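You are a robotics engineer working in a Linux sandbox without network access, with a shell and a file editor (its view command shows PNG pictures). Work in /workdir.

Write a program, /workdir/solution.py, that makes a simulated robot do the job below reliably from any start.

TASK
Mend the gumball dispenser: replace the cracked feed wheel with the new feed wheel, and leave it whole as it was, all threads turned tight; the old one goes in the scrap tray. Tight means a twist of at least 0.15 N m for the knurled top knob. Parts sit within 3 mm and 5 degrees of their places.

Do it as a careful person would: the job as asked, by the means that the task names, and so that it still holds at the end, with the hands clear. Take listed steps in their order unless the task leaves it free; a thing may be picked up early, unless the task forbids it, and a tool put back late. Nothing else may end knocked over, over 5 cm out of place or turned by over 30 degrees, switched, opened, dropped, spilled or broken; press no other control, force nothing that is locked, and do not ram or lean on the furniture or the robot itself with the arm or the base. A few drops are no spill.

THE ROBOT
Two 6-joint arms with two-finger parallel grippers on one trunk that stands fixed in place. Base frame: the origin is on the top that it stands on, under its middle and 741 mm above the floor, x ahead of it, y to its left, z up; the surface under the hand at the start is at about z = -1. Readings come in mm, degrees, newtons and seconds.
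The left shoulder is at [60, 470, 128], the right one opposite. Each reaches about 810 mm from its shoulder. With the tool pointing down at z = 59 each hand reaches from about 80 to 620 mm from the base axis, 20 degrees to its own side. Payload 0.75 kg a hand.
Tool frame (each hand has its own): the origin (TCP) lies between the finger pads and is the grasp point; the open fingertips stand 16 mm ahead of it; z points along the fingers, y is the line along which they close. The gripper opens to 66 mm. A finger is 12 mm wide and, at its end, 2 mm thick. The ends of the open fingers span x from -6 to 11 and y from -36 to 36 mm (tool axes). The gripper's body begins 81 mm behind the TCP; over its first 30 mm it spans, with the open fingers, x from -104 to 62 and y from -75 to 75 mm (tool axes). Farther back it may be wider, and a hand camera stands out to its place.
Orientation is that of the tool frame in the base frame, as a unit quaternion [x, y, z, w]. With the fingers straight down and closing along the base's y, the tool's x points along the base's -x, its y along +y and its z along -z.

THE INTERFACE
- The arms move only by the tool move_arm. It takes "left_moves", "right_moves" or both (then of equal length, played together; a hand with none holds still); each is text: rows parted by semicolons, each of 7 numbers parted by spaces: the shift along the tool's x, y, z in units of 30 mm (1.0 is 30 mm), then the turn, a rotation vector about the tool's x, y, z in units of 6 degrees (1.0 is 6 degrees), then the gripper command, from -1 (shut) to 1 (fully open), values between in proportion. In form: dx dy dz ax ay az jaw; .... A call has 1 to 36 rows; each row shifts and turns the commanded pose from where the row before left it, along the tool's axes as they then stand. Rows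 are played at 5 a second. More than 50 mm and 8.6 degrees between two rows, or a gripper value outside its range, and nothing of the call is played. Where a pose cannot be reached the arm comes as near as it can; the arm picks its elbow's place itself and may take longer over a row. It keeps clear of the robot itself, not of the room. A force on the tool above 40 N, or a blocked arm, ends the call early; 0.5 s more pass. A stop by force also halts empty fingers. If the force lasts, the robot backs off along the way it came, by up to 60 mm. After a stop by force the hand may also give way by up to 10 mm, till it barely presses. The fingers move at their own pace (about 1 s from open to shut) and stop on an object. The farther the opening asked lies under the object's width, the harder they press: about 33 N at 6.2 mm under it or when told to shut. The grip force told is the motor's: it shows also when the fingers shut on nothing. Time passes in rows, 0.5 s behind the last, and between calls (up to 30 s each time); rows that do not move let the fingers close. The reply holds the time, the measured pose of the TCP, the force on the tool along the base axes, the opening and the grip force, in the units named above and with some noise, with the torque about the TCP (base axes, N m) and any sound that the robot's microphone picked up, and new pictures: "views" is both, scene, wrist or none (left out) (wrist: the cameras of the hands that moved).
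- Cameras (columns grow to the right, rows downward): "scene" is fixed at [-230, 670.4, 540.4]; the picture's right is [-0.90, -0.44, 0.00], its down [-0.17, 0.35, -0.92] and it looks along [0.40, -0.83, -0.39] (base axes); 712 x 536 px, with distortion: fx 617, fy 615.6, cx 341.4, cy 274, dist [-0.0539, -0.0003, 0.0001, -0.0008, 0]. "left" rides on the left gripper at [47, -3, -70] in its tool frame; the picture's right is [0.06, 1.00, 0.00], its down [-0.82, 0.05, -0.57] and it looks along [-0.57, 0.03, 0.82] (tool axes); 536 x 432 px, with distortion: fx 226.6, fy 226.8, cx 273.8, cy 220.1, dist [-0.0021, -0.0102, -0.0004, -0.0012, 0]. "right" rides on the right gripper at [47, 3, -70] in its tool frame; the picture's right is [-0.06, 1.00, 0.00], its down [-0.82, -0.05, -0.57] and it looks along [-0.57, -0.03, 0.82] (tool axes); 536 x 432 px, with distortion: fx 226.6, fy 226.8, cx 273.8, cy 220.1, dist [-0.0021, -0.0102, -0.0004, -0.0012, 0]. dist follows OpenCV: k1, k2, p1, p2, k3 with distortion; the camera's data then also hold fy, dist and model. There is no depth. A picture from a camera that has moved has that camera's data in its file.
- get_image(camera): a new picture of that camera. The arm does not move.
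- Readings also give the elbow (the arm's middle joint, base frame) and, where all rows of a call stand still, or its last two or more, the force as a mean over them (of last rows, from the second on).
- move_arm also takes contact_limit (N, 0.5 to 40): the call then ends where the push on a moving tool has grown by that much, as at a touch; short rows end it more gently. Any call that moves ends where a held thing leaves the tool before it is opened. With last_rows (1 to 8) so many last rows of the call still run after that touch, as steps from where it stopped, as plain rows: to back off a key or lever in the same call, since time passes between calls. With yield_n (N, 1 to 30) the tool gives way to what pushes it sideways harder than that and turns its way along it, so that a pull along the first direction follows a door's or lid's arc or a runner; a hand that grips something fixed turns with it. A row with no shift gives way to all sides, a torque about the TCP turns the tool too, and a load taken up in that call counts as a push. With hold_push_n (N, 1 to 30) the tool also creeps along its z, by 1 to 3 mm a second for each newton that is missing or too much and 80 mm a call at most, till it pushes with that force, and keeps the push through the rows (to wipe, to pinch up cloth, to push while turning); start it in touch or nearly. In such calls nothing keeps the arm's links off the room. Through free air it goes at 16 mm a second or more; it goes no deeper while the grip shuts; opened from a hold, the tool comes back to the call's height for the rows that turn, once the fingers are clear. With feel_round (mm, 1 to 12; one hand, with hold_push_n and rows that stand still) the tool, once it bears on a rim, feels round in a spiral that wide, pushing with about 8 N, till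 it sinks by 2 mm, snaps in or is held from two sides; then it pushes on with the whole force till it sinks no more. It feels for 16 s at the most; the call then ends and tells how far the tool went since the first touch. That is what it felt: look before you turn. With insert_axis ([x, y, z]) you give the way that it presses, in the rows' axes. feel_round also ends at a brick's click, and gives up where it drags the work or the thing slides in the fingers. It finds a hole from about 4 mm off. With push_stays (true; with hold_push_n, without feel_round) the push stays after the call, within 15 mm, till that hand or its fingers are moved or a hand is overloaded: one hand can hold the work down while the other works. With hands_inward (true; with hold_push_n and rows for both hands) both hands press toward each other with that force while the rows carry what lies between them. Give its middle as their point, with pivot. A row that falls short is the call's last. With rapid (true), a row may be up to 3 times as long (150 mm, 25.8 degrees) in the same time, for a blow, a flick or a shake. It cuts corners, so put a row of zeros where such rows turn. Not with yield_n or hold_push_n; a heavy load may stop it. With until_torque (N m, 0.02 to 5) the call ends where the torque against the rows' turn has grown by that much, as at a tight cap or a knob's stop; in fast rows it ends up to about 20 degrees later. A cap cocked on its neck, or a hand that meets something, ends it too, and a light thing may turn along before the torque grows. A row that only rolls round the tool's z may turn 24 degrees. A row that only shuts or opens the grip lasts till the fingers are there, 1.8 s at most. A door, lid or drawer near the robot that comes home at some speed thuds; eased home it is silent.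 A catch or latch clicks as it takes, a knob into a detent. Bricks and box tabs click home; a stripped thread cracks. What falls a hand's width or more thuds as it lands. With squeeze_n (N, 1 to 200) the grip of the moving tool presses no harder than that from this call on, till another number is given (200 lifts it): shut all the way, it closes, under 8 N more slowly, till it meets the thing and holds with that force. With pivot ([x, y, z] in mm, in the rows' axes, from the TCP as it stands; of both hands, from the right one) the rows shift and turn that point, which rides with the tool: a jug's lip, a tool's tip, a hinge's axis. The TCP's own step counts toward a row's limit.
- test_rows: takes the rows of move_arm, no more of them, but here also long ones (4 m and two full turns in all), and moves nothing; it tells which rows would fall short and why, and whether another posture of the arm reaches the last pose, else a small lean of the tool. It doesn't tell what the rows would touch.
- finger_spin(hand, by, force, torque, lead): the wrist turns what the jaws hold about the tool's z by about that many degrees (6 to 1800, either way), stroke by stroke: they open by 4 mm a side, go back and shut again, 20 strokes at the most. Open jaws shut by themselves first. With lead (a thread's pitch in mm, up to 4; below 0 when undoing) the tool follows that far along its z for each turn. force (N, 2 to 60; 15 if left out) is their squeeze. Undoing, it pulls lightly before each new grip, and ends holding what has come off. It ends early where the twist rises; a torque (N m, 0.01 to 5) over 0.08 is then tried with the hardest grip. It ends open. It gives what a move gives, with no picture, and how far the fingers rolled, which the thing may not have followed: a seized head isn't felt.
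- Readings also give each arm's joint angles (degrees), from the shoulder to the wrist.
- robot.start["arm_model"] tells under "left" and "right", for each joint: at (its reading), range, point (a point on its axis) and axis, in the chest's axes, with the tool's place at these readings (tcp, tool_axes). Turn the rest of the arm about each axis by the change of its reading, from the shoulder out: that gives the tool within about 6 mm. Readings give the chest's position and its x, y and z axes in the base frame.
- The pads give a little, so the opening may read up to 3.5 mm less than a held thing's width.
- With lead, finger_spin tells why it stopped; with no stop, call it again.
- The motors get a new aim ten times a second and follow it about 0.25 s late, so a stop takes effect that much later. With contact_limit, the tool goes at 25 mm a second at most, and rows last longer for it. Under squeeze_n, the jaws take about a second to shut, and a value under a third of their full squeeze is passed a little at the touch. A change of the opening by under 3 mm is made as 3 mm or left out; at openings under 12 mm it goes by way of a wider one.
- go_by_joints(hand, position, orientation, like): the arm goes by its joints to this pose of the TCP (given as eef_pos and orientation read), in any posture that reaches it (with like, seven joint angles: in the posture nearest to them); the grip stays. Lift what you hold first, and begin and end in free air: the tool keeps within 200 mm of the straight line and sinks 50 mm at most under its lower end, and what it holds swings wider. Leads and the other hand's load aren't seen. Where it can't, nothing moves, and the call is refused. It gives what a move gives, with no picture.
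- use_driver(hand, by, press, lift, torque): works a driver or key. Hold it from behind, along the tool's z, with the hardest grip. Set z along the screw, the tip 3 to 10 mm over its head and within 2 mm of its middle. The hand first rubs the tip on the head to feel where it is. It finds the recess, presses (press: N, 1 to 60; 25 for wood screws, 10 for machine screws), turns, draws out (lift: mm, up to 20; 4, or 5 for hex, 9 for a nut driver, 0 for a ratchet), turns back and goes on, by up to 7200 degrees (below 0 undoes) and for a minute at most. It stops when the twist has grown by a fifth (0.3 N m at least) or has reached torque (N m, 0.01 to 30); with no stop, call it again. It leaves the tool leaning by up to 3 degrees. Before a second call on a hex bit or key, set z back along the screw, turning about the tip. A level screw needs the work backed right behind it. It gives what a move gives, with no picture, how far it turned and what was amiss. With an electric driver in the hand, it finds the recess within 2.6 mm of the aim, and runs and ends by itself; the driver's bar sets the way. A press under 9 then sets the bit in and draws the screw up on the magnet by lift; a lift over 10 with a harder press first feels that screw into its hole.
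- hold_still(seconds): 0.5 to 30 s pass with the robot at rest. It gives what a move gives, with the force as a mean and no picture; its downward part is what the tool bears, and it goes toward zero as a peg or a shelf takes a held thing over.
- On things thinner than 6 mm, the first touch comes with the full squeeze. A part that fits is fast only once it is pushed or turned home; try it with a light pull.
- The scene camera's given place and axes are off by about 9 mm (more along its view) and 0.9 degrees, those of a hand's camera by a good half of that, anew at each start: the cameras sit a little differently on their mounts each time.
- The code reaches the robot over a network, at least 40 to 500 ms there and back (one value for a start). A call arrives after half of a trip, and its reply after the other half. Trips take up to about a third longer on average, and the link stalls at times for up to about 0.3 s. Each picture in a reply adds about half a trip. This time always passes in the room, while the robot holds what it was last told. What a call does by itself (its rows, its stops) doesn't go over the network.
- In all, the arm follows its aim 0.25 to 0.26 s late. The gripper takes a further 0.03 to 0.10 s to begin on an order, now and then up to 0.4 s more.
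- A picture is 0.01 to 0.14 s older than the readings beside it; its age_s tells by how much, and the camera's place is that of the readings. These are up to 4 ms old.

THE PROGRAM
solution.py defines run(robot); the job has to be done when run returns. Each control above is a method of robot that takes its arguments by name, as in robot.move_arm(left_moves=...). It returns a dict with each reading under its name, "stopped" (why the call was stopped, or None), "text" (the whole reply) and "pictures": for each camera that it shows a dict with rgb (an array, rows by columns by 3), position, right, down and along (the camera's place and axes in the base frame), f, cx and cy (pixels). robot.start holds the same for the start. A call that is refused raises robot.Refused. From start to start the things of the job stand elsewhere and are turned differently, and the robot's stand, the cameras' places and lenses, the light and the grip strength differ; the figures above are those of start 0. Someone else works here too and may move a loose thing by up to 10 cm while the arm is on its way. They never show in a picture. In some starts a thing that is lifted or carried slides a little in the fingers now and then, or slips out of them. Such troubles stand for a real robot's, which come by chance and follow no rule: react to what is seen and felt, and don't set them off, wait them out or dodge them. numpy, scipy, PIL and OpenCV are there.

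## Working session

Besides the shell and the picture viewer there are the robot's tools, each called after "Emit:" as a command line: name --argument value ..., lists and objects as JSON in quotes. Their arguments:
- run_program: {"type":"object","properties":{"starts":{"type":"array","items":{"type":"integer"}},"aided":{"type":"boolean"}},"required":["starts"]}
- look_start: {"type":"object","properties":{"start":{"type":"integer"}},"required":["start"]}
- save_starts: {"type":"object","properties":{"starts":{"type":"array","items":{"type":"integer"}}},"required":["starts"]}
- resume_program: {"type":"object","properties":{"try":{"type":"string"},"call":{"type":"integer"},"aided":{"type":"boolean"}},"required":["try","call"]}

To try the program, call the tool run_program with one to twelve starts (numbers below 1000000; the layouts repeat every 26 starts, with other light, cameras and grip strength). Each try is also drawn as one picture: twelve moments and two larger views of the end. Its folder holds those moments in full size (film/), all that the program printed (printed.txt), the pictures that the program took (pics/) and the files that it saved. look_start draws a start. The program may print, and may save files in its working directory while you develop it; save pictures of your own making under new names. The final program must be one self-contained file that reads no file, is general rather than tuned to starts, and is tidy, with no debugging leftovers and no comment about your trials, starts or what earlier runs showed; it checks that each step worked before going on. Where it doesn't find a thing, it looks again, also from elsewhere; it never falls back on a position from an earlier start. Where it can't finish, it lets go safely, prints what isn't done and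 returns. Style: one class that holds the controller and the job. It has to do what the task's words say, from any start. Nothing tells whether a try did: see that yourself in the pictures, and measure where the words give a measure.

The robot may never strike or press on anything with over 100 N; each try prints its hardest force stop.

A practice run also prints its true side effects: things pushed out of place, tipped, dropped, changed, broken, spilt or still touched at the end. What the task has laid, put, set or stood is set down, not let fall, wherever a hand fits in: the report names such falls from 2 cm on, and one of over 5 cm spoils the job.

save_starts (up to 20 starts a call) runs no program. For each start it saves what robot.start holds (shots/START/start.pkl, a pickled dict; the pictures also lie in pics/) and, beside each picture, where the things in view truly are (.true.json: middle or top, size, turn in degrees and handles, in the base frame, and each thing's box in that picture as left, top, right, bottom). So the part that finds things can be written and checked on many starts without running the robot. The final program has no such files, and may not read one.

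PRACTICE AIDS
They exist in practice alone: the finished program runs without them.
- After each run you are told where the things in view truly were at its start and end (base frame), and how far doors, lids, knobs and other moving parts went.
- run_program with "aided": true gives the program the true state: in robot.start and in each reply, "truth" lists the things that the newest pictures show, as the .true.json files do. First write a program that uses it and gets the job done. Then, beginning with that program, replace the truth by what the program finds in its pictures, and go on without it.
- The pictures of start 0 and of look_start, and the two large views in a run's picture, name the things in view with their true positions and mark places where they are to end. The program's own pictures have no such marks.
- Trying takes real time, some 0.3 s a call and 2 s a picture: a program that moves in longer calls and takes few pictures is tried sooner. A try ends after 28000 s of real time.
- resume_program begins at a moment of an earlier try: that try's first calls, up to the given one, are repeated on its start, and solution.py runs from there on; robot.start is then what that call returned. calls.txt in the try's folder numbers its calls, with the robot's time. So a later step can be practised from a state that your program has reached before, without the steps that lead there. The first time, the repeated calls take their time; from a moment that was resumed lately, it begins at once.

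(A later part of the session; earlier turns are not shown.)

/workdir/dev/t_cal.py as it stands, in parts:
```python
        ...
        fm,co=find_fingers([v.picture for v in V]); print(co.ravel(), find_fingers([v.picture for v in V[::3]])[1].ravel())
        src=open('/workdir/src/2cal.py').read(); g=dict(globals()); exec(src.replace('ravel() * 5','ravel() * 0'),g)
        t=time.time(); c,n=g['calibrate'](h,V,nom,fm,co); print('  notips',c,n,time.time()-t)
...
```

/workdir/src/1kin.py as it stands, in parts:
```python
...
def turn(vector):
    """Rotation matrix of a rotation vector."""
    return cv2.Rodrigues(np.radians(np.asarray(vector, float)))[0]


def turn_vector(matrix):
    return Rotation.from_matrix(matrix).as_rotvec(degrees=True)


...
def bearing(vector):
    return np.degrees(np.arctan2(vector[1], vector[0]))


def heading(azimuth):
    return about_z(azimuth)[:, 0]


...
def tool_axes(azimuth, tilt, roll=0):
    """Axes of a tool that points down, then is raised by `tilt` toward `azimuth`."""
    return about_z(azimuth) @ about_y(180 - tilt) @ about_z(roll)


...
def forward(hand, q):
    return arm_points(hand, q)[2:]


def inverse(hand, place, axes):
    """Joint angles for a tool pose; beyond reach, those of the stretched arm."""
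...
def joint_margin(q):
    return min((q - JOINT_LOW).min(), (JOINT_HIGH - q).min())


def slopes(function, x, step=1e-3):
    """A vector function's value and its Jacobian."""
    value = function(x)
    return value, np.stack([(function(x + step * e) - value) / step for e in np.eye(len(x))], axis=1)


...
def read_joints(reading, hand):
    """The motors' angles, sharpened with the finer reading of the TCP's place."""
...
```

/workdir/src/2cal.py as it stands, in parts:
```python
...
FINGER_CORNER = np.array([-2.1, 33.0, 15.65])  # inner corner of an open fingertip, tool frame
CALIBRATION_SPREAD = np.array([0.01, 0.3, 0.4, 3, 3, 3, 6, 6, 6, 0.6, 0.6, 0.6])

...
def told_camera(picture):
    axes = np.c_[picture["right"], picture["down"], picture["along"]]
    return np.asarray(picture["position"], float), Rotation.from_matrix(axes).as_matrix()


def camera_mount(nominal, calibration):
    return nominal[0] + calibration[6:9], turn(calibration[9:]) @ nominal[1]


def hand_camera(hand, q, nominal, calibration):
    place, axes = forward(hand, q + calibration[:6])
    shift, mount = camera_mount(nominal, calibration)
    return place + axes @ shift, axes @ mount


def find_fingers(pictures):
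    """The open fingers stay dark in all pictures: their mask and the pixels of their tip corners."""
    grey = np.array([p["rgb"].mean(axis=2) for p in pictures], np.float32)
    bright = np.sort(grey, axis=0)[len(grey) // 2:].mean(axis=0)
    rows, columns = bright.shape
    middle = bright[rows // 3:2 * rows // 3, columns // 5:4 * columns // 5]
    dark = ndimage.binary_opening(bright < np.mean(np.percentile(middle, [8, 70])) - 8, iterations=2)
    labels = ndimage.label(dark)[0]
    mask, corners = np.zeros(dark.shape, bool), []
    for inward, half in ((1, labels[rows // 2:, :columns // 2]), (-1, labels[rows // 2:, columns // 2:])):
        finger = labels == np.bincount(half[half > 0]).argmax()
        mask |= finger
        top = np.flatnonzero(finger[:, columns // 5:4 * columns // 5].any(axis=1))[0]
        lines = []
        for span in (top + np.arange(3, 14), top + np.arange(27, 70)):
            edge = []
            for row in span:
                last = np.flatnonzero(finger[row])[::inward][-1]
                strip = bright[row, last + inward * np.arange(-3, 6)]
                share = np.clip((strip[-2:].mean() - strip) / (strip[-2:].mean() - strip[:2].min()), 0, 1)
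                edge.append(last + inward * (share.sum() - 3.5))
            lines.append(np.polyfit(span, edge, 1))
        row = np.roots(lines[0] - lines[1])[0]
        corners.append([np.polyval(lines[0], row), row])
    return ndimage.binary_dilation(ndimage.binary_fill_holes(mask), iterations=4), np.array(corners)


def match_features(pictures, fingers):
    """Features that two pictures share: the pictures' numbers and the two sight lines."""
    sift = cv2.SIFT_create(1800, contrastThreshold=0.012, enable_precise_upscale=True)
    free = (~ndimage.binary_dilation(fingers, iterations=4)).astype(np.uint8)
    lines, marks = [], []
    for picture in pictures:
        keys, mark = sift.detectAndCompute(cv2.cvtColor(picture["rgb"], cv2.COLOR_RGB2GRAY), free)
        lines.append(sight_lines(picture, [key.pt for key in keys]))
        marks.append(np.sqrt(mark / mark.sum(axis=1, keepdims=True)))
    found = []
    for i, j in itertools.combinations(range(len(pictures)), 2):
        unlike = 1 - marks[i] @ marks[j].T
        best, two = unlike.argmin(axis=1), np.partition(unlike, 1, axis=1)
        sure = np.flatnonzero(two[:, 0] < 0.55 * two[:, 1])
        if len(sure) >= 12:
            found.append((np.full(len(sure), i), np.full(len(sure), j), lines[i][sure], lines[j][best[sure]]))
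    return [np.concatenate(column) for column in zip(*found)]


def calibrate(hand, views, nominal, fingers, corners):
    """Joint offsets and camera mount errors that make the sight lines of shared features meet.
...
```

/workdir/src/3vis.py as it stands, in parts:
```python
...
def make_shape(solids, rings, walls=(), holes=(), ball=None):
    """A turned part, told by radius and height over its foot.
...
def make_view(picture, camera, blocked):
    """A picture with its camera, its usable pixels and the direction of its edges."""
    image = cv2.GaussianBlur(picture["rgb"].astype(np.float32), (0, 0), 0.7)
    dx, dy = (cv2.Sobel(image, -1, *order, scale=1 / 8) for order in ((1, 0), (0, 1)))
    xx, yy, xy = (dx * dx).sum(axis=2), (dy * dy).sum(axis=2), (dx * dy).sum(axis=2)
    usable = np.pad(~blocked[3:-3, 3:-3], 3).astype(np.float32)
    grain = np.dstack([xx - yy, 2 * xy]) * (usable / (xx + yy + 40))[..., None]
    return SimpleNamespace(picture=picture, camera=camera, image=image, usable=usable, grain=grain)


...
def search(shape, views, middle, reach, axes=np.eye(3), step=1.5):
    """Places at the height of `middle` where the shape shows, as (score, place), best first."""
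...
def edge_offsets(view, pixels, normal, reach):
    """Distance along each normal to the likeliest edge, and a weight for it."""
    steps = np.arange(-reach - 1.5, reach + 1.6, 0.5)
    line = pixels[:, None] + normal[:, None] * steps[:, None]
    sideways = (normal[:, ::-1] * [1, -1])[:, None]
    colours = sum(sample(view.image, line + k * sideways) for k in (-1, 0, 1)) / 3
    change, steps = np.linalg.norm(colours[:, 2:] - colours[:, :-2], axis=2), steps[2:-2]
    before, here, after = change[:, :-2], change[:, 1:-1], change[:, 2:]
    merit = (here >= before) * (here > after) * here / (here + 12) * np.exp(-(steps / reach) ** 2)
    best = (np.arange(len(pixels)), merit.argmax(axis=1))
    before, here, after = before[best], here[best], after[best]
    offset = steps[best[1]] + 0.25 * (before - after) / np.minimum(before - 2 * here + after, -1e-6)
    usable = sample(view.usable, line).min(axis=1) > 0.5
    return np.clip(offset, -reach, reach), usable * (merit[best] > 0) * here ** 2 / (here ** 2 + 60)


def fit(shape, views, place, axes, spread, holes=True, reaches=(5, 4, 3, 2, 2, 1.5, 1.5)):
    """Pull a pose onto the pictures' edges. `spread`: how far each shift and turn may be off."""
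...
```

```bash
cd /workdir && python3 - <<'E'
import re
s=open('src/3vis.py').read()
s=s.replace('''    return SimpleNamespace(picture=picture, camera=camera, image=image, usable=usable, grain=grain)''','''    return SimpleNamespace(picture=picture, camera=camera, image=image, usable=usable, grain=grain)''')
s=s.replace('''    change, steps = np.linalg.norm(colours[:, 2:] - colours[:, :-2], axis=2), steps[2:-2]''','''    light = colours ** 2 / (2 * colours.mean(axis=(1, 2), keepdims=True) + 1)  # blur is even in linear light
    change, steps = np.linalg.norm(light[:, 2:] - light[:, :-2], axis=2), steps[2:-2]''')
open('src/3vis.py','w').write(s)
s=open('src/2cal.py').read()
a=s.index('def find_fingers'); b=s.index('def match_features')
s=s[:a]+'''def find_fingers(pictures):
    """The open fingers stay dark in all pictures: their mask and the pixels of their tip corners."""
    grey = np.array([p["rgb"].mean(axis=2) for p in pictures], np.float32)
    bright = np.sort(grey, axis=0)[len(grey) // 2:].mean(axis=0)
    rows, columns = bright.shape
    middle = bright[rows // 3:2 * rows // 3, columns // 5:4 * columns // 5]
    dark = ndimage.binary_opening(bright < np.mean(np.percentile(middle, [8, 70])) - 8, iterations=2)
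    labels = ndimage.label(dark)[0]
    mask, corners = np.zeros(dark.shape, bool), []
    for inward, half in ((1, labels[rows // 2:, :columns // 2]), (-1, labels[rows // 2:, columns // 2:])):
        finger = labels == np.bincount(half[half > 0]).argmax()
        mask |= finger
        span = np.flatnonzero(finger[:3 * rows // 4, columns // 5:4 * columns // 5].any(axis=1))
        edge = []
        for row in span:
            last = np.flatnonzero(finger[row])[::inward][-1]
            strip = bright[row, last + inward * np.arange(-3, 6)]
            share = np.clip((strip[-2:].mean() - strip) / max(strip[-2:].mean() - strip[:2].min(), 1), 0, 1)
            edge.append(last + inward * (share.sum() - 3.5))
        edge = np.array(edge)
        row = span[np.argmax(ndimage.median_filter(inward * edge + 0.12 * span, 7))]
        for _ in range(2):
            tip, side = (np.polyfit(span[near], edge[near], 1)
                         for near in (abs(span - row + 8.5) < 6.5, abs(span - row - 22) < 19))
            row = np.clip(np.roots(tip - side)[0], row - 3, row + 3)
        corners.append([np.polyval(side, row), row])
    return ndimage.binary_dilation(ndimage.binary_fill_holes(mask), iterations=4), np.array(corners)


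def finger_mask(picture, mount, width):
    """The pixels that the fingers cover at an opening."""
    mask = np.zeros(picture["rgb"].shape[:2], np.uint8)
    for side in (-1, 1):
        local = ((FINGER_HULL + [0, width / 2, 0]) * [1, side, 1] - mount[0]) @ mount[1]
        pixels = local[:, :2] / np.maximum(local[:, 2:], 1) * picture["f"] + [picture["cx"], picture["cy"]]
        for piece in (pixels[:8], pixels[8:]):
            cv2.fillConvexPoly(mask, cv2.convexHull(pixels.round().astype(np.int32)), 1)
    return ndimage.binary_dilation(mask, iterations=3)


'''+s[b:]
s=s.replace('''CALIBRATION_SPREAD''','''FINGER_HULL = np.array([[-2.1, 0, 15.7], [6.5, 0, 15.7], [6.5, 2.5, 15.7], [-18, 0, -75],
                        [22, 0, -50], [22, 16, -40], [25, 20, -55], [-18, 20, -75],
                        [25, 10, -46], [25, 30, -46], [25, 30, -62], [25, 10, -62]])
CALIBRATION_SPREAD''',1)
open('src/2cal.py','w').write(s)
E
cat > src/4parts.py <<'E'

# ----------------------------------------------------------------------------------- the parts

LID_BODY = [(0, 0), (40.3, 0), (40.4, 8), (28, 14), (13, 18), (13, 30), (0, 30)]
KNOB_BODY = [(0, 0), (12, 0), (14, 2), (14, 14), (11, 17.7), (0, 18)]
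SHAPES = {
    "top": make_shape([LID_BODY, np.add(KNOB_BODY, [0, 30])], [(40.3, 0), (40.45, 8.1), (14, 44.1), (11, 47.7)],
                      [(12.9, 18, 30)]),
}

E
cat > src/6arm.py <<'E'

# Poses from which a hand surveys the table, given for the right one:
# bearing from the shoulder, distance, and the tool's azimuth, tilt and roll.
SURVEY = [(5, 240, 5, 0, 0), (35, 220, 35, 0, 0), (65, 160, 65, 0, 0), (95, 150, 95, 0, 0), (85, 290, 85, 5, 45),
          (75, 370, 35, 40, 0), (60, 390, 60, 55, 0), (42, 370, 85, 48, 0), (60, 350, 60, 25, 0),
          (55, 340, 55, 5, -50), (40, 380, 70, 15, 0), (25, 300, 85, 20, 0)]
SURVEY_HEIGHT = 325


class Failure(Exception):
    """A step could not be done."""


class GumballRepair:
    """The controller of the two arms and the job."""

    def __init__(self, robot):
        self.robot = robot
        self.reading = robot.start
        self.arms = {hand: SimpleNamespace(calibration=np.zeros(12), shift=np.zeros(3), nominal=None, opening=66.0)
                     for hand in HANDS}
        for hand in HANDS:
            self.forget_aim(hand)

    # ------------------------------------------------------------------------------ arm control

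    def joints(self, hand):
        return read_joints(self.reading, hand) + self.arms[hand].calibration[:6]

    def pose(self, hand):
        place, axes = forward(hand, self.joints(hand))
        return place + self.arms[hand].shift, axes

    def angles_for(self, hand, place, axes):
        return inverse(hand, place - self.arms[hand].shift, axes)

    def forget_aim(self, hand):
        """After a stop or a built-in skill, the robot's aim starts anew from where the arm is."""
        arm = self.arms[hand]
        arm.aim = forward(hand, read_joints(self.reading, hand))
        arm.goal, arm.way, arm.bias = self.joints(hand), np.zeros(6), np.zeros(6)

    def rows_for(self, hand, path):
        """Rows that take the joints along a path, each joint led by its friction's dead band."""
        arm, rows = self.arms[hand], []
        for q in path:
            arm.way = np.where(np.abs(q - arm.goal) > 0.02, np.sign(q - arm.goal), arm.way)
            arm.goal = q
            place, axes = forward(hand, q - arm.calibration[:6] + arm.bias + arm.way * DEAD_BAND)
            row = np.r_[(place - arm.aim[0]) @ arm.aim[1] / 30, turn_vector(arm.aim[1].T @ axes) / 6,
                        arm.opening / 33 - 1]
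            rows.append(" ".join(f"{value:.5f}" for value in row))
            arm.aim = place, axes
        return rows

    def play(self, paths, free=True, **options):
        """Play joint paths of equal length. In free air, each joint's lag is learnt on the way."""
        for first in range(0, len(next(iter(paths.values()))), 36):
            before = {hand: self.arms[hand].goal for hand in paths}
            moves = {hand + "_moves": ";".join(self.rows_for(hand, path[first:first + 36]))
                     for hand, path in paths.items()}
            self.reading = self.robot.move_arm(**moves, **options)
            if self.reading["stopped"] or "out of reach" in self.reading["text"]:
                for hand in paths:
                    self.forget_aim(hand)
                return False
            for hand in paths:
                arm = self.arms[hand]
                arm.bias += 0.7 * free * (np.abs(arm.goal - before[hand]) > 0.02) * (arm.goal - self.joints(hand))
        return True

    def swing_path(self, hand, goal, count=0):
        """An eased path in joint space."""
        start = self.arms[hand].goal
        poses = [forward(hand, start + share * (goal - start)) for share in np.linspace(0, 1, 9)]
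        longest = max(max(np.linalg.norm(b[0] - a[0]) / 26, np.linalg.norm(turn_vector(a[1].T @ b[1])) / 5.5)
                      for a, b in zip(poses, poses[1:]))
        count = max(count, int(8 * longest * np.pi / 2) + 2)
        return [start + (goal - start) * np.sin(np.pi / 2 * k / count) ** 2 for k in range(1, count + 1)]

    def swing(self, goals):
        count = max(len(self.swing_path(hand, goal)) for hand, goal in goals.items())
        return self.play({hand: self.swing_path(hand, goal, count) for hand, goal in goals.items()})

    def line(self, hand, place, axes, step=12.0, **options):
        """Move the tool straight, by `step` a row."""
        arm = self.arms[hand]
        start, start_axes = forward(hand, arm.goal)
        shift, spin = place - arm.shift - start, turn_vector(axes @ start_axes.T)
        count = int(max(np.linalg.norm(shift) / step, np.linalg.norm(spin) / 5)) + 1
        return self.play({hand: [inverse(hand, start + shift * k / count, turn(spin * k / count) @ start_axes)
                                 for k in range(1, count + 1)]}, **options)

    def settle(self, hand, place, axes, level=0.5, height=0.8, tries=12):
        """Nudge the joints till the tool is at a pose, sparing those that stick and jump."""
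        arm = self.arms[hand]

        def misses(q):
            at, turned = forward(hand, q)
            return np.r_[(at + arm.shift - place) / [level, level, height], turn_vector(turned @ axes.T) / 0.9]

        for _ in range(tries):
            q = self.joints(hand)
            miss, jacobian = slopes(misses, q)
            if max(np.hypot(*miss[:2]), abs(miss[2]), np.linalg.norm(miss[3:])) < 1:
                return True
            for moving in ([0, 3, 4, 5], [0, 2, 3, 4, 5], [0, 1, 2, 3, 4, 5]):
                change = np.zeros(6)
                change[moving] = -np.linalg.lstsq(jacobian[:, moving], miss, rcond=None)[0]
                if np.linalg.norm(miss + jacobian @ change) < 0.75:
                    break
            nudged = np.abs(change) > 0.03
            target = np.where(nudged, q + change, arm.goal)
            arm.goal = np.where(nudged, q, arm.goal)
            self.play({hand: [target]})
        return False

    def set_opening(self, hand, opening, **options):
        self.arms[hand].opening = opening
        self.play({hand: [self.arms[hand].goal]}, **options)
        return self.reading[hand + "_width"]

    # ----------------------------------------------------------------------------------- seeing

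    def snap(self, hands):
        self.play({hand: [self.arms[hand].goal] for hand in hands}, views="wrist")
        return {hand: SimpleNamespace(picture=self.reading["pictures"][hand], q=read_joints(self.reading, hand),
                                      width=self.reading[hand + "_width"]) for hand in hands}

    def view_of(self, hand, shot):
        arm = self.arms[hand]
        place, axes = hand_camera(hand, shot.q, arm.nominal, arm.calibration)
        fingers = finger_mask(shot.picture, camera_mount(arm.nominal, arm.calibration), shot.width)
        return make_view(shot.picture, (place + arm.shift, axes), fingers)

    def look(self, hand):
        return self.view_of(hand, self.snap([hand])[hand])

    def calibrate_hand(self, hand, shots):
        arm, mounts = self.arms[hand], []
        for shot in shots:
            (place, axes), camera = forward(hand, shot.q), told_camera(shot.picture)
            mounts.append(np.r_[(camera[0] - place) @ axes, turn_vector(axes.T @ camera[1])])
        mount = np.mean(mounts, axis=0)
        arm.nominal = mount[:3], turn(mount[3:])
        arm.calibration, agreeing = calibrate(hand, shots, arm.nominal, *find_fingers([s.picture for s in shots]))
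        return agreeing

    def survey(self):
        shots = []
        for toward, distance, azimuth, tilt, roll in SURVEY:
            goals = {}
            for hand in HANDS:
                mirror = -SIDE[hand]
                place = SHOULDER[hand] * [1, 1, 0] + distance * heading(mirror * toward) + SURVEY_HEIGHT * UP
                goals[hand] = self.angles_for(hand, place, tool_axes(mirror * azimuth, tilt, mirror * roll))
            self.swing(goals)
            shots.append(self.snap(HANDS))
        return {hand: [pair[hand] for pair in shots] for hand in HANDS}
E
cat > dev/dbg.py <<'E'

# ---- debug wrapper (dev only)
import pickle, sys, traceback
np.set_printoptions(precision=2, suppress=True, linewidth=170)
LOG=[]; OUT=[]; TRUTH={}
def say(*a): OUT.append('[%d] '%len(LOG)+' '.join(('%.2f'%x if isinstance(x,(float,np.floating)) else str(x)) for x in a))
def take_truth(rep):
    for t in rep.get('truth') or []:
        if 'centre' in t: TRUTH[t['name']]=t
class Spy:
    def __init__(s,r): s.r=r; s.start=r.start; s.Refused=r.Refused; take_truth(r.start)
    def __getattr__(s,n):
        def f(**k):
            rep=getattr(s.r,n)(**k); take_truth(rep)
            d=dict(rep); d['pictures']={c:{a:b for a,b in p.items() if a!='rgb'} for c,p in (rep.get('pictures') or {}).items()}
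            LOG.append((n,k,d))
            t=[l for l in rep['text'].split('\n') if not l.startswith(('time','left_','right_','chest','taken')) and 'allow a turn' not in l]
            if t or rep['stopped']: say('   !',n,t)
            return rep
        return f
def dump(extra=None):
    pickle.dump(dict(log=LOG,extra=extra),open('log.pkl','wb')); open('out.txt','w').write('\n'.join(OUT)+'\n')
E
cat > dev/e4.py <<'E'
def run(robot):
    j=GumballRepair(Spy(robot)); rng=np.random.default_rng(0)
    try:
        shots=j.survey(); D={}
        for h in HANDS:
            say(h,j.calibrate_hand(h,shots[h]),j.arms[h].calibration)
            W=[j.view_of(h,s) for s in shots[h]]; T=np.array(TRUTH['globe lid']['centre'])-15*UP
            s,p=max((search(SHAPES['top'],W,T+dz*UP,17)[0] for dz in (-6,-3,0,3,6)),key=lambda a:a[0]); p,_=fit(SHAPES['top'],W,p,np.eye(3),[9,9,9,0,0,0]); D[h]=p; say(s,p-T)
        h='right'; a=bearing(D[h]-SHOULDER[h]); W=[]
        for back,z,t in ((70,70,40),(40,85,20),(0,90,0)):
            j.swing({h:j.angles_for(h,D[h]-back*heading(a)+z*UP,tool_axes(a,t))}); shots[h].append(j.snap([h])[h]); W.append(j.view_of(h,shots[h][-1]))
            say('single',fit(SHAPES['top'],W[-1:],D[h],np.eye(3),[9,9,9,0,0,0])[0]-D[h])
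        say(h,j.calibrate_hand(h,shots[h]),j.arms[h].calibration)
        j.swing({h:j.angles_for(h,np.array([250,-200,300.]),tool_axes(50,0))})
        for k in range(14):
            t=[0,40][k%2]; p=np.array([rng.uniform(150,260),rng.uniform(-150,-30),rng.uniform(275,290)]); R=tool_axes(bearing(p-SHOULDER[h])+rng.uniform(-15,15),t)
            if joint_margin(j.angles_for(h,p+10*UP,R))<0: continue
            j.swing({h:j.angles_for(h,p+10*UP,R)}); e0=j.pose(h)[0]-p-10*UP; j.line(h,p,R,4); es=[j.pose(h)[0]-p]
            for i in range(12):
                if j.settle(h,p,R,tries=1): break
                es.append(j.pose(h)[0]-p)
            say(t,e0.round(1),'|',*[e.round(1) for e in es],turn_vector(j.pose(h)[1]@R.T))
        p=np.array([310,-20,270.]); R=tool_axes(bearing(p-SHOULDER[h]),40); j.swing({h:j.angles_for(h,p,R)}); p[2]=260; j.line(h,p,R,4); j.settle(h,p,R)
        for zs in (np.arange(250,100,-10),np.arange(120,270,10)):
            es=[]
            for z in zs:
                p[2]=z; j.line(h,p,R,5); es.append(j.pose(h)[0]-p)
            say(*[e.round(1) for e in es])
    except Exception: say(traceback.format_exc())
    finally: dump(j.arms)
E
cat src/[1-8]*.py dev/dbg.py dev/e4.py > solution.py; python3 - <<'E'
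exec(open('/workdir/dev/tools.py').read())
for t,d,a,ti,r in SURVEY:
    q=inverse('right',SHOULDER['right']*[1,1,0]+d*heading(t)+325*UP,tool_axes(a,ti,r)); print(q.round(),joint_margin(q).round())
E
```

```text
[  5. -20.  91.   0. 108.  -0.] 15.0
[ 35. -23.  94.  -0. 109.   0.] 14.0
[ 65. -34. 101.  -0. 112.   0.] 11.0
[ 95. -36. 102.  -0. 113.   0.] 10.0
[ 85. -14.  86.  -0. 103.  45.] 20.0
[ 92. -14.  95. -34.  76.  58.] 47.0
[ 60. -25. 112.   0.  38.  -0.] 24.0
[ 21. -15. 100.  44.  75. -69.] 48.0
[ 60. -16.  92.  -0.  79.  -0.] 44.0
[ 55.  -4.  76.   0. 103. -50.] 20.0
[ 36.  -2.  75.   8.  95. -33.] 28.0
[ 12. -14.  89.  19.  99. -69.] 24.0
```

Emit:
run_program --starts '[0]' --aided true

```text
start 0: the program ran to its end; ended at 232 s after 171 calls; force stops 0; side effects: none; picture: runs/006_start0/film.png
truly, at the start (base frame, mm): red machine base middle [160.0, -12.0, 113.0], turned -114.0 degrees; new feed wheel middle [148.0, -211.0, 14.0], turned 23.0 degrees; brush plate middle [162.0, -13.0, 104.0], turned -114.0 degrees; gumball globe middle [162.0, -13.0, 141.0], turned -114.0 degrees; globe lid middle [162.0, -13.0, 204.0], turned -114.0 degrees; knurled top knob middle [162.0, -13.0, 227.0], turned -114.0 degrees; cracked feed wheel middle [162.0, -13.0, 102.0], turned -114.0 degrees; scrap tray top [202.0, 183.0, 3.0], turned -27.0 degrees; scrap tray middle [202.0, 183.0, 13.0], turned -117.0 degrees; gumball refill jar middle [481.0, 355.0, 64.0], turned -85.0 degrees; leaflet middle [464.0, -333.0, 131.0], turned -85.0 degrees
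truly, at the end (base frame, mm): red machine base middle [160.0, -12.0, 113.0], turned -114.0 degrees; new feed wheel middle [148.0, -211.0, 14.0], turned 23.0 degrees; brush plate middle [162.0, -13.0, 104.0], turned -114.0 degrees; gumball globe middle [162.0, -13.0, 141.0], turned -114.0 degrees; globe lid middle [162.0, -13.0, 204.0], turned -114.0 degrees; knurled top knob middle [162.0, -13.0, 227.0], turned -114.0 degrees; cracked feed wheel middle [162.0, -13.0, 102.0], turned -114.0 degrees; scrap tray top [202.0, 183.0, 3.0], turned -27.0 degrees; gumball refill jar middle [481.0, 355.0, 64.0], turned -85.0 degrees; scrap tray middle [202.0, 183.0, 13.0], turned -117.0 degrees; leaflet middle [464.0, -333.0, 131.0], turned -85.0 degrees
```

```bash
cd /workdir && cat $(ls -d runs/* | tail -1)/out.txt | sed 's/  */ /g; s/\[ /[/g; s/ \]/]/g'
```

```text
[24] left 1669 [-0. 0.23 0.21 -0.49 0.55 1.44 9.67 2.63 -1.35 -0.11 0.44 -0.03]
[24] 0.68 [-4.77 -1.8 -2.45]
[24] right 2300 [0. 0.01 -0.47 -0.89 2.44 0.1 -4.68 -2.15 5.44 -0.19 -0.2 0.26]
[24] 0.66 [-3.97 -1.73 2.52]
[26] single [0.29 0.16 0.02]
[28] single [0.07 0.48 0.11]
[30] single [-0.01 0.75 -0.27]
[30] right 2763 [0. 0.01 -0.47 -0.89 2.45 0.11 -4.68 -2.15 5.47 -0.19 -0.19 0.26]
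[36] 0 [-0.5 -0.5 -1.9] | [-0.8 0.6 2.6] [-0.8 0.7 0.1] [0.3 0.6 -0.5] [0.1 0.2 -0.5] [-0.23 0.01 -0.08]
[41] 40 [0.3 -1.2 -2.9] | [1.3 -0. 0.2] [-1.4 -2.4 -2.3] [0.4 -0.9 -0.8] [-0. -0.1 -0.5] [0.49 -0.13 -0.25]
[55] 0 [-0.7 1. -0.7] | [-0.3 1.3 -3.5] [-1.2 -1. 3.4] [-0.7 -0.4 0.5] [-0.5 -0.6 0.5] [-0.4 -0.5 0.9] [0. 0.6 0.9] [0.2 0.6 0.2] [-0.2 -0. -1.2] [0.1 -0.5 1.4] [0.6 -0.1 0.3] [0.5 0.3 -1.2] [-0.4 0.1 -1.2] [-0.4 0. -0.] [0.07 0.08 -0.05]
[61] 40 [-1.1 -4.1 3.4] | [-0.8 -3.2 6.2] [0. 1.9 -4.7] [-1. 0.6 -0.6] [-0.1 0.3 1.] [-0.2 0.2 0.3] [0.12 -0.44 0.06]
[68] 0 [-0.1 0.9 -2.9] | [0.1 2.1 -2.1] [-0.3 0.5 -1.8] [0.3 -0.8 2.6] [-0.6 -0.5 2.3] [0.7 -0.4 -0.4] [-0.2 0.1 -0.5] [0.24 -0.12 0.04]
[82] 40 [-1.5 -2.1 4.1] | [-1.7 -0.8 3.7] [-1.3 -0.2 -2.5] [-0.8 0.6 -3.7] [-0.2 0.7 -0.2] [1. 0.5 0.5] [0.1 0.7 0.5] [0.1 0.7 0.5] [-0.4 -1.2 -0.5] [0.4 -0.6 0.] [-0.4 0.5 0.9] [0.8 -0.2 -0.6] [-0.2 -0.5 -1.7] [1. -0.4 -1.1] [-0.76 0.06 0.18]
[91] 0 [0.5 2.8 -1.5] | [0.1 1. -0.8] [0.2 -1.3 1.3] [0.3 -0.9 0.4] [-0.2 -0.7 0.3] [-0.2 -0.7 0.3] [0.2 0.6 0.4] [0.5 0.4 1.] [0.1 0.1 0.2] [0.21 -0.3 0.]
[94] 40 [-0.1 -1.4 2.] | [-0.3 -0.8 1.6] [-0.1 -0.3 -0.2] [0.2 -0.19 -0.]
[100] 0 [0.3 2.6 -2.1] | [-1.4 1.7 -1.3] [-1.2 0.4 -1.8] [-0.5 -0.3 -0.3] [0.1 0.4 1.] [0.2 -0.2 -0.4] [0.22 0.03 0.22]
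[110] 40 [0.3 -2.7 4.1] | [0.8 -2.1 4.1] [1.6 -1.1 -1.2] [0.9 0.7 -2.9] [-0.9 0.4 -2.1] [-0.7 0.5 -1.4] [-0.3 0. 1.7] [0.2 0.1 1.2] [0.6 -0.3 0.1] [-0.2 0.1 0.1] [-0.58 0.16 -0.04]
[113] 0 [0.2 2.1 -1.6] | [0.1 -0.4 -1.7] [0.2 -0.2 0.1] [-0.12 0.17 0.08]
[122] 40 [-0.9 -0. -1.] | [-1.2 0.2 0.4] [-0.6 0. 0.3] [-0.7 -0.1 0.3] [-0.7 -0.1 0.3] [0.9 -0.6 0.3] [0.9 -0.6 0.3] [0.3 -0.4 -0.2] [-0.3 -0.1 0.3] [0.1 -0.24 0.2]
[128] 0 [0.2 0.8 0.1] | [0.5 1. -0.9] [0.2 0.8 -1.3] [-0.7 -0.9 4.2] [-0.1 -0.3 -1.8] [0.4 0. -0.5] [0.61 -0.24 0.08]
[136] 40 [-3. -3.7 7.3] | [-1.2 -2.7 7.3] [1.4 0.9 -5.] [-0.1 0.7 -1.1] [-0.6 -0.8 0.5] [0.8 -0.6 0.8] [-0.6 -0.1 -0.1] [-0.3 -0.2 -0.1] [0.15 0.26 0.26]
[156] [0.8 0.7 1.7] [0.4 0.3 1.7] [-0.2 -0.6 1.] [0. -0.3 2.5] [-0. -0.4 -0.1] [-0.2 -0.6 0.5] [0.6 0.8 -0.3] [0.4 0.4 0.1] [-0. -0.3 0.6] [-0.7 -0.9 0.2] [-0.1 0.3 1.] [-0.6 -0.8 -0.8] [-0.6 0.1 -0.3] [-0.5 0.1 -0.2] [-0.2 0.9 -0.2]
[171] [-0.1 0. -5.6] [-0.7 0.1 -1.9] [-0.5 0.6 0.9] [-0.5 0.2 1.] [-0.3 0.1 -0.2] [-0.3 0.3 0.2] [-0.4 0.4 -1.2] [-0.5 -0.5 0.3] [0.3 1. -0.1] [-0.2 0.3 0.] [-0.8 -1.2 0.8] [0. 0.6 1.5] [-0.1 0.2 -0.4] [0.1 0.1 -0.3] [-0.7 -0.9 -0.5]
```

```bash
cd /workdir && cat > dev/e5.py <<'E'
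def st(j,h,tag,p=None):
    r=j.reading; say(tag,'t',r['time'],j.pose(h)[0]-(0 if p is None else p),'roll',j.joints(h)[5],'F',r[h+'_wrist_force'],'T',r[h+'_torque'],'w',r[h+'_width'],r[h+'_grasp_force'])
def tr(*n): say('   truth',*[(k.split()[-1],TRUTH[k]['centre'],TRUTH[k]['yaw'],TRUTH[k]['tilt']) for k in TRUTH if k.split()[-1] in n])
def run(robot):
    j=GumballRepair(Spy(robot)); X={}
    try:
        shots=j.survey(); D={}
        for h in HANDS:
            j.calibrate_hand(h,shots[h])
            W=[j.view_of(h,s) for s in shots[h]]; T=np.array(TRUTH['globe lid']['centre'])-15*UP
            s,p=max((search(SHAPES['top'],W,T+dz*UP,17)[0] for dz in (-6,-3,0,3,6)),key=lambda a:a[0]); p,_=fit(SHAPES['top'],W,p,np.eye(3),[9,9,9,0,0,0]); j.arms[h].shift=T-p
        h='left'; a=bearing(T-SHOULDER[h]); j.swing({h:j.angles_for(h,T-190*heading(a)+70*UP,tool_axes(a,45))})
        h='right'; a=bearing(T-SHOULDER[h]); W=[]
        for back,z,t in ((70,70,40),(40,85,20),(0,90,0)):
            j.swing({h:j.angles_for(h,T-back*heading(a)+z*UP,tool_axes(a,t))}); W.append(j.look(h))
        D=fit(SHAPES['top'],W,T,np.eye(3),[9,9,9,0,0,0])[0]; say(D); X['D']=D
        G=D+(30+17.6)*UP; R=tool_axes(a,0,0)
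        j.set_opening(h,45); j.line(h,G,R,5); j.settle(h,G,R); j.look(h); st(j,h,'at',G)
        j.set_opening(h,0); st(j,h,'grip',G); j.snap(HANDS); tr('knob','base','lid')
        for k in range(5):
            j.reading=j.robot.finger_spin(hand=h,by=-360,force=30,lead=-1.5,torque=1.0); j.forget_aim(h); j.arms[h].opening=0 if j.reading[h+'_grasp_force']>3 else j.reading[h+'_width']
            st(j,h,'spin',G); j.snap(HANDS); tr('knob','base','lid','globe')
            if j.arms[h].opening==0: break
    except Exception: say(traceback.format_exc())
    finally: dump((j.arms,X))
E
cat > dev/out.sh <<'E'
#!/bin/bash
cd /workdir; n=${1:-$(ls runs | tail -1 | cut -c1-3)}
for d in runs/${n}_*; do echo "== $d"; sed 's/  */ /g; s/\[ /[/g; s/ \]/]/g' $d/out.txt | cut -c1-${2:-420}; done
E
chmod +x dev/out.sh; cat src/[1-8]*.py dev/dbg.py dev/e5.py > solution.py
```

```text
(no output)
```

Emit:
run_program --starts '[0]' --aided true

```text
start 0: the program ran to its end; ended at 133 s after 47 calls; force stops 0; side effects: gum lid is still touched; gum knob is still touched; picture: runs/007_start0/film.png
truly, at the start (base frame, mm): red machine base middle [160.0, -12.0, 113.0], turned -114.0 degrees; new feed wheel middle [148.0, -211.0, 14.0], turned 23.0 degrees; brush plate middle [162.0, -13.0, 104.0], turned -114.0 degrees; gumball globe middle [162.0, -13.0, 141.0], turned -114.0 degrees; globe lid middle [162.0, -13.0, 204.0], turned -114.0 degrees; knurled top knob middle [162.0, -13.0, 227.0], turned -114.0 degrees; cracked feed wheel middle [162.0, -13.0, 102.0], turned -114.0 degrees; scrap tray top [202.0, 183.0, 3.0], turned -27.0 degrees; scrap tray middle [202.0, 183.0, 13.0], turned -117.0 degrees; gumball refill jar middle [481.0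, 355.0, 64.0], turned -85.0 degrees; leaflet middle [464.0, -333.0, 131.0], turned -85.0 degrees
truly, at the end (base frame, mm): red machine base middle [160.0, -12.0, 113.0], turned -114.0 degrees; new feed wheel middle [148.0, -211.0, 14.0], turned 23.0 degrees; brush plate middle [162.0, -13.0, 104.0], turned -114.0 degrees; gumball globe middle [162.0, -13.0, 141.0], turned -114.0 degrees; globe lid middle [162.0, -13.0, 204.0], turned -116.0 degrees; knurled top knob middle [162.0, -13.0, 228.0], turned 37.0 degrees; cracked feed wheel middle [162.0, -13.0, 102.0], turned -114.0 degrees; scrap tray top [202.0, 183.0, 3.0], turned -27.0 degrees; scrap tray middle [202.0, 183.0, 13.0], turned -117.0 degrees; gumball refill jar middle [481.0, 355.0, 64.0], turned -85.0 degrees
```

```bash
/workdir/dev/out.sh
```

```text
== runs/007_start0
[31] [162.1 -12.75 188.64]
[43] at t 82.30 [-0.17 -0.14 0.09] roll 0.27 F [0.9, 1.4, -1.6] T [-0.22, -0.02, -0.05] w 45.10 0.00
[44] grip t 83.50 [-0.01 1.27 0.05] roll 0.27 F [1.0, 2.1, 0.2] T [0.21, -0.04, -0.04] w 27.80 33.20
[45] truth ('base', [160.0, -12.0, 113.0], -114.0, 0) ('lid', [162.0, -13.0, 203.0], -114.0, 0) ('knob', [162.0, -13.0, 227.0], -114.0, 0)
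[46] ! finger_spin ['fingers rolled: -153.0', 'strokes: 5', 'stopped: the arm has no room for the strokes']
[46] spin t 131.70 [0.49 1.32 -14.67] roll -172.93 F [-1.5, -5.2, -0.2] T [0.24, -0.03, -0.04] w 24.80 33.20
[47] truth ('base', [160.0, -12.0, 113.0], -114.0, 0) ('globe', [162.0, -13.0, 141.0], -114.0, 0) ('lid', [162.0, -13.0, 204.0], -116.0, 0) ('knob', [162.0, -13.0, 228.0], 37.0, 0)
```

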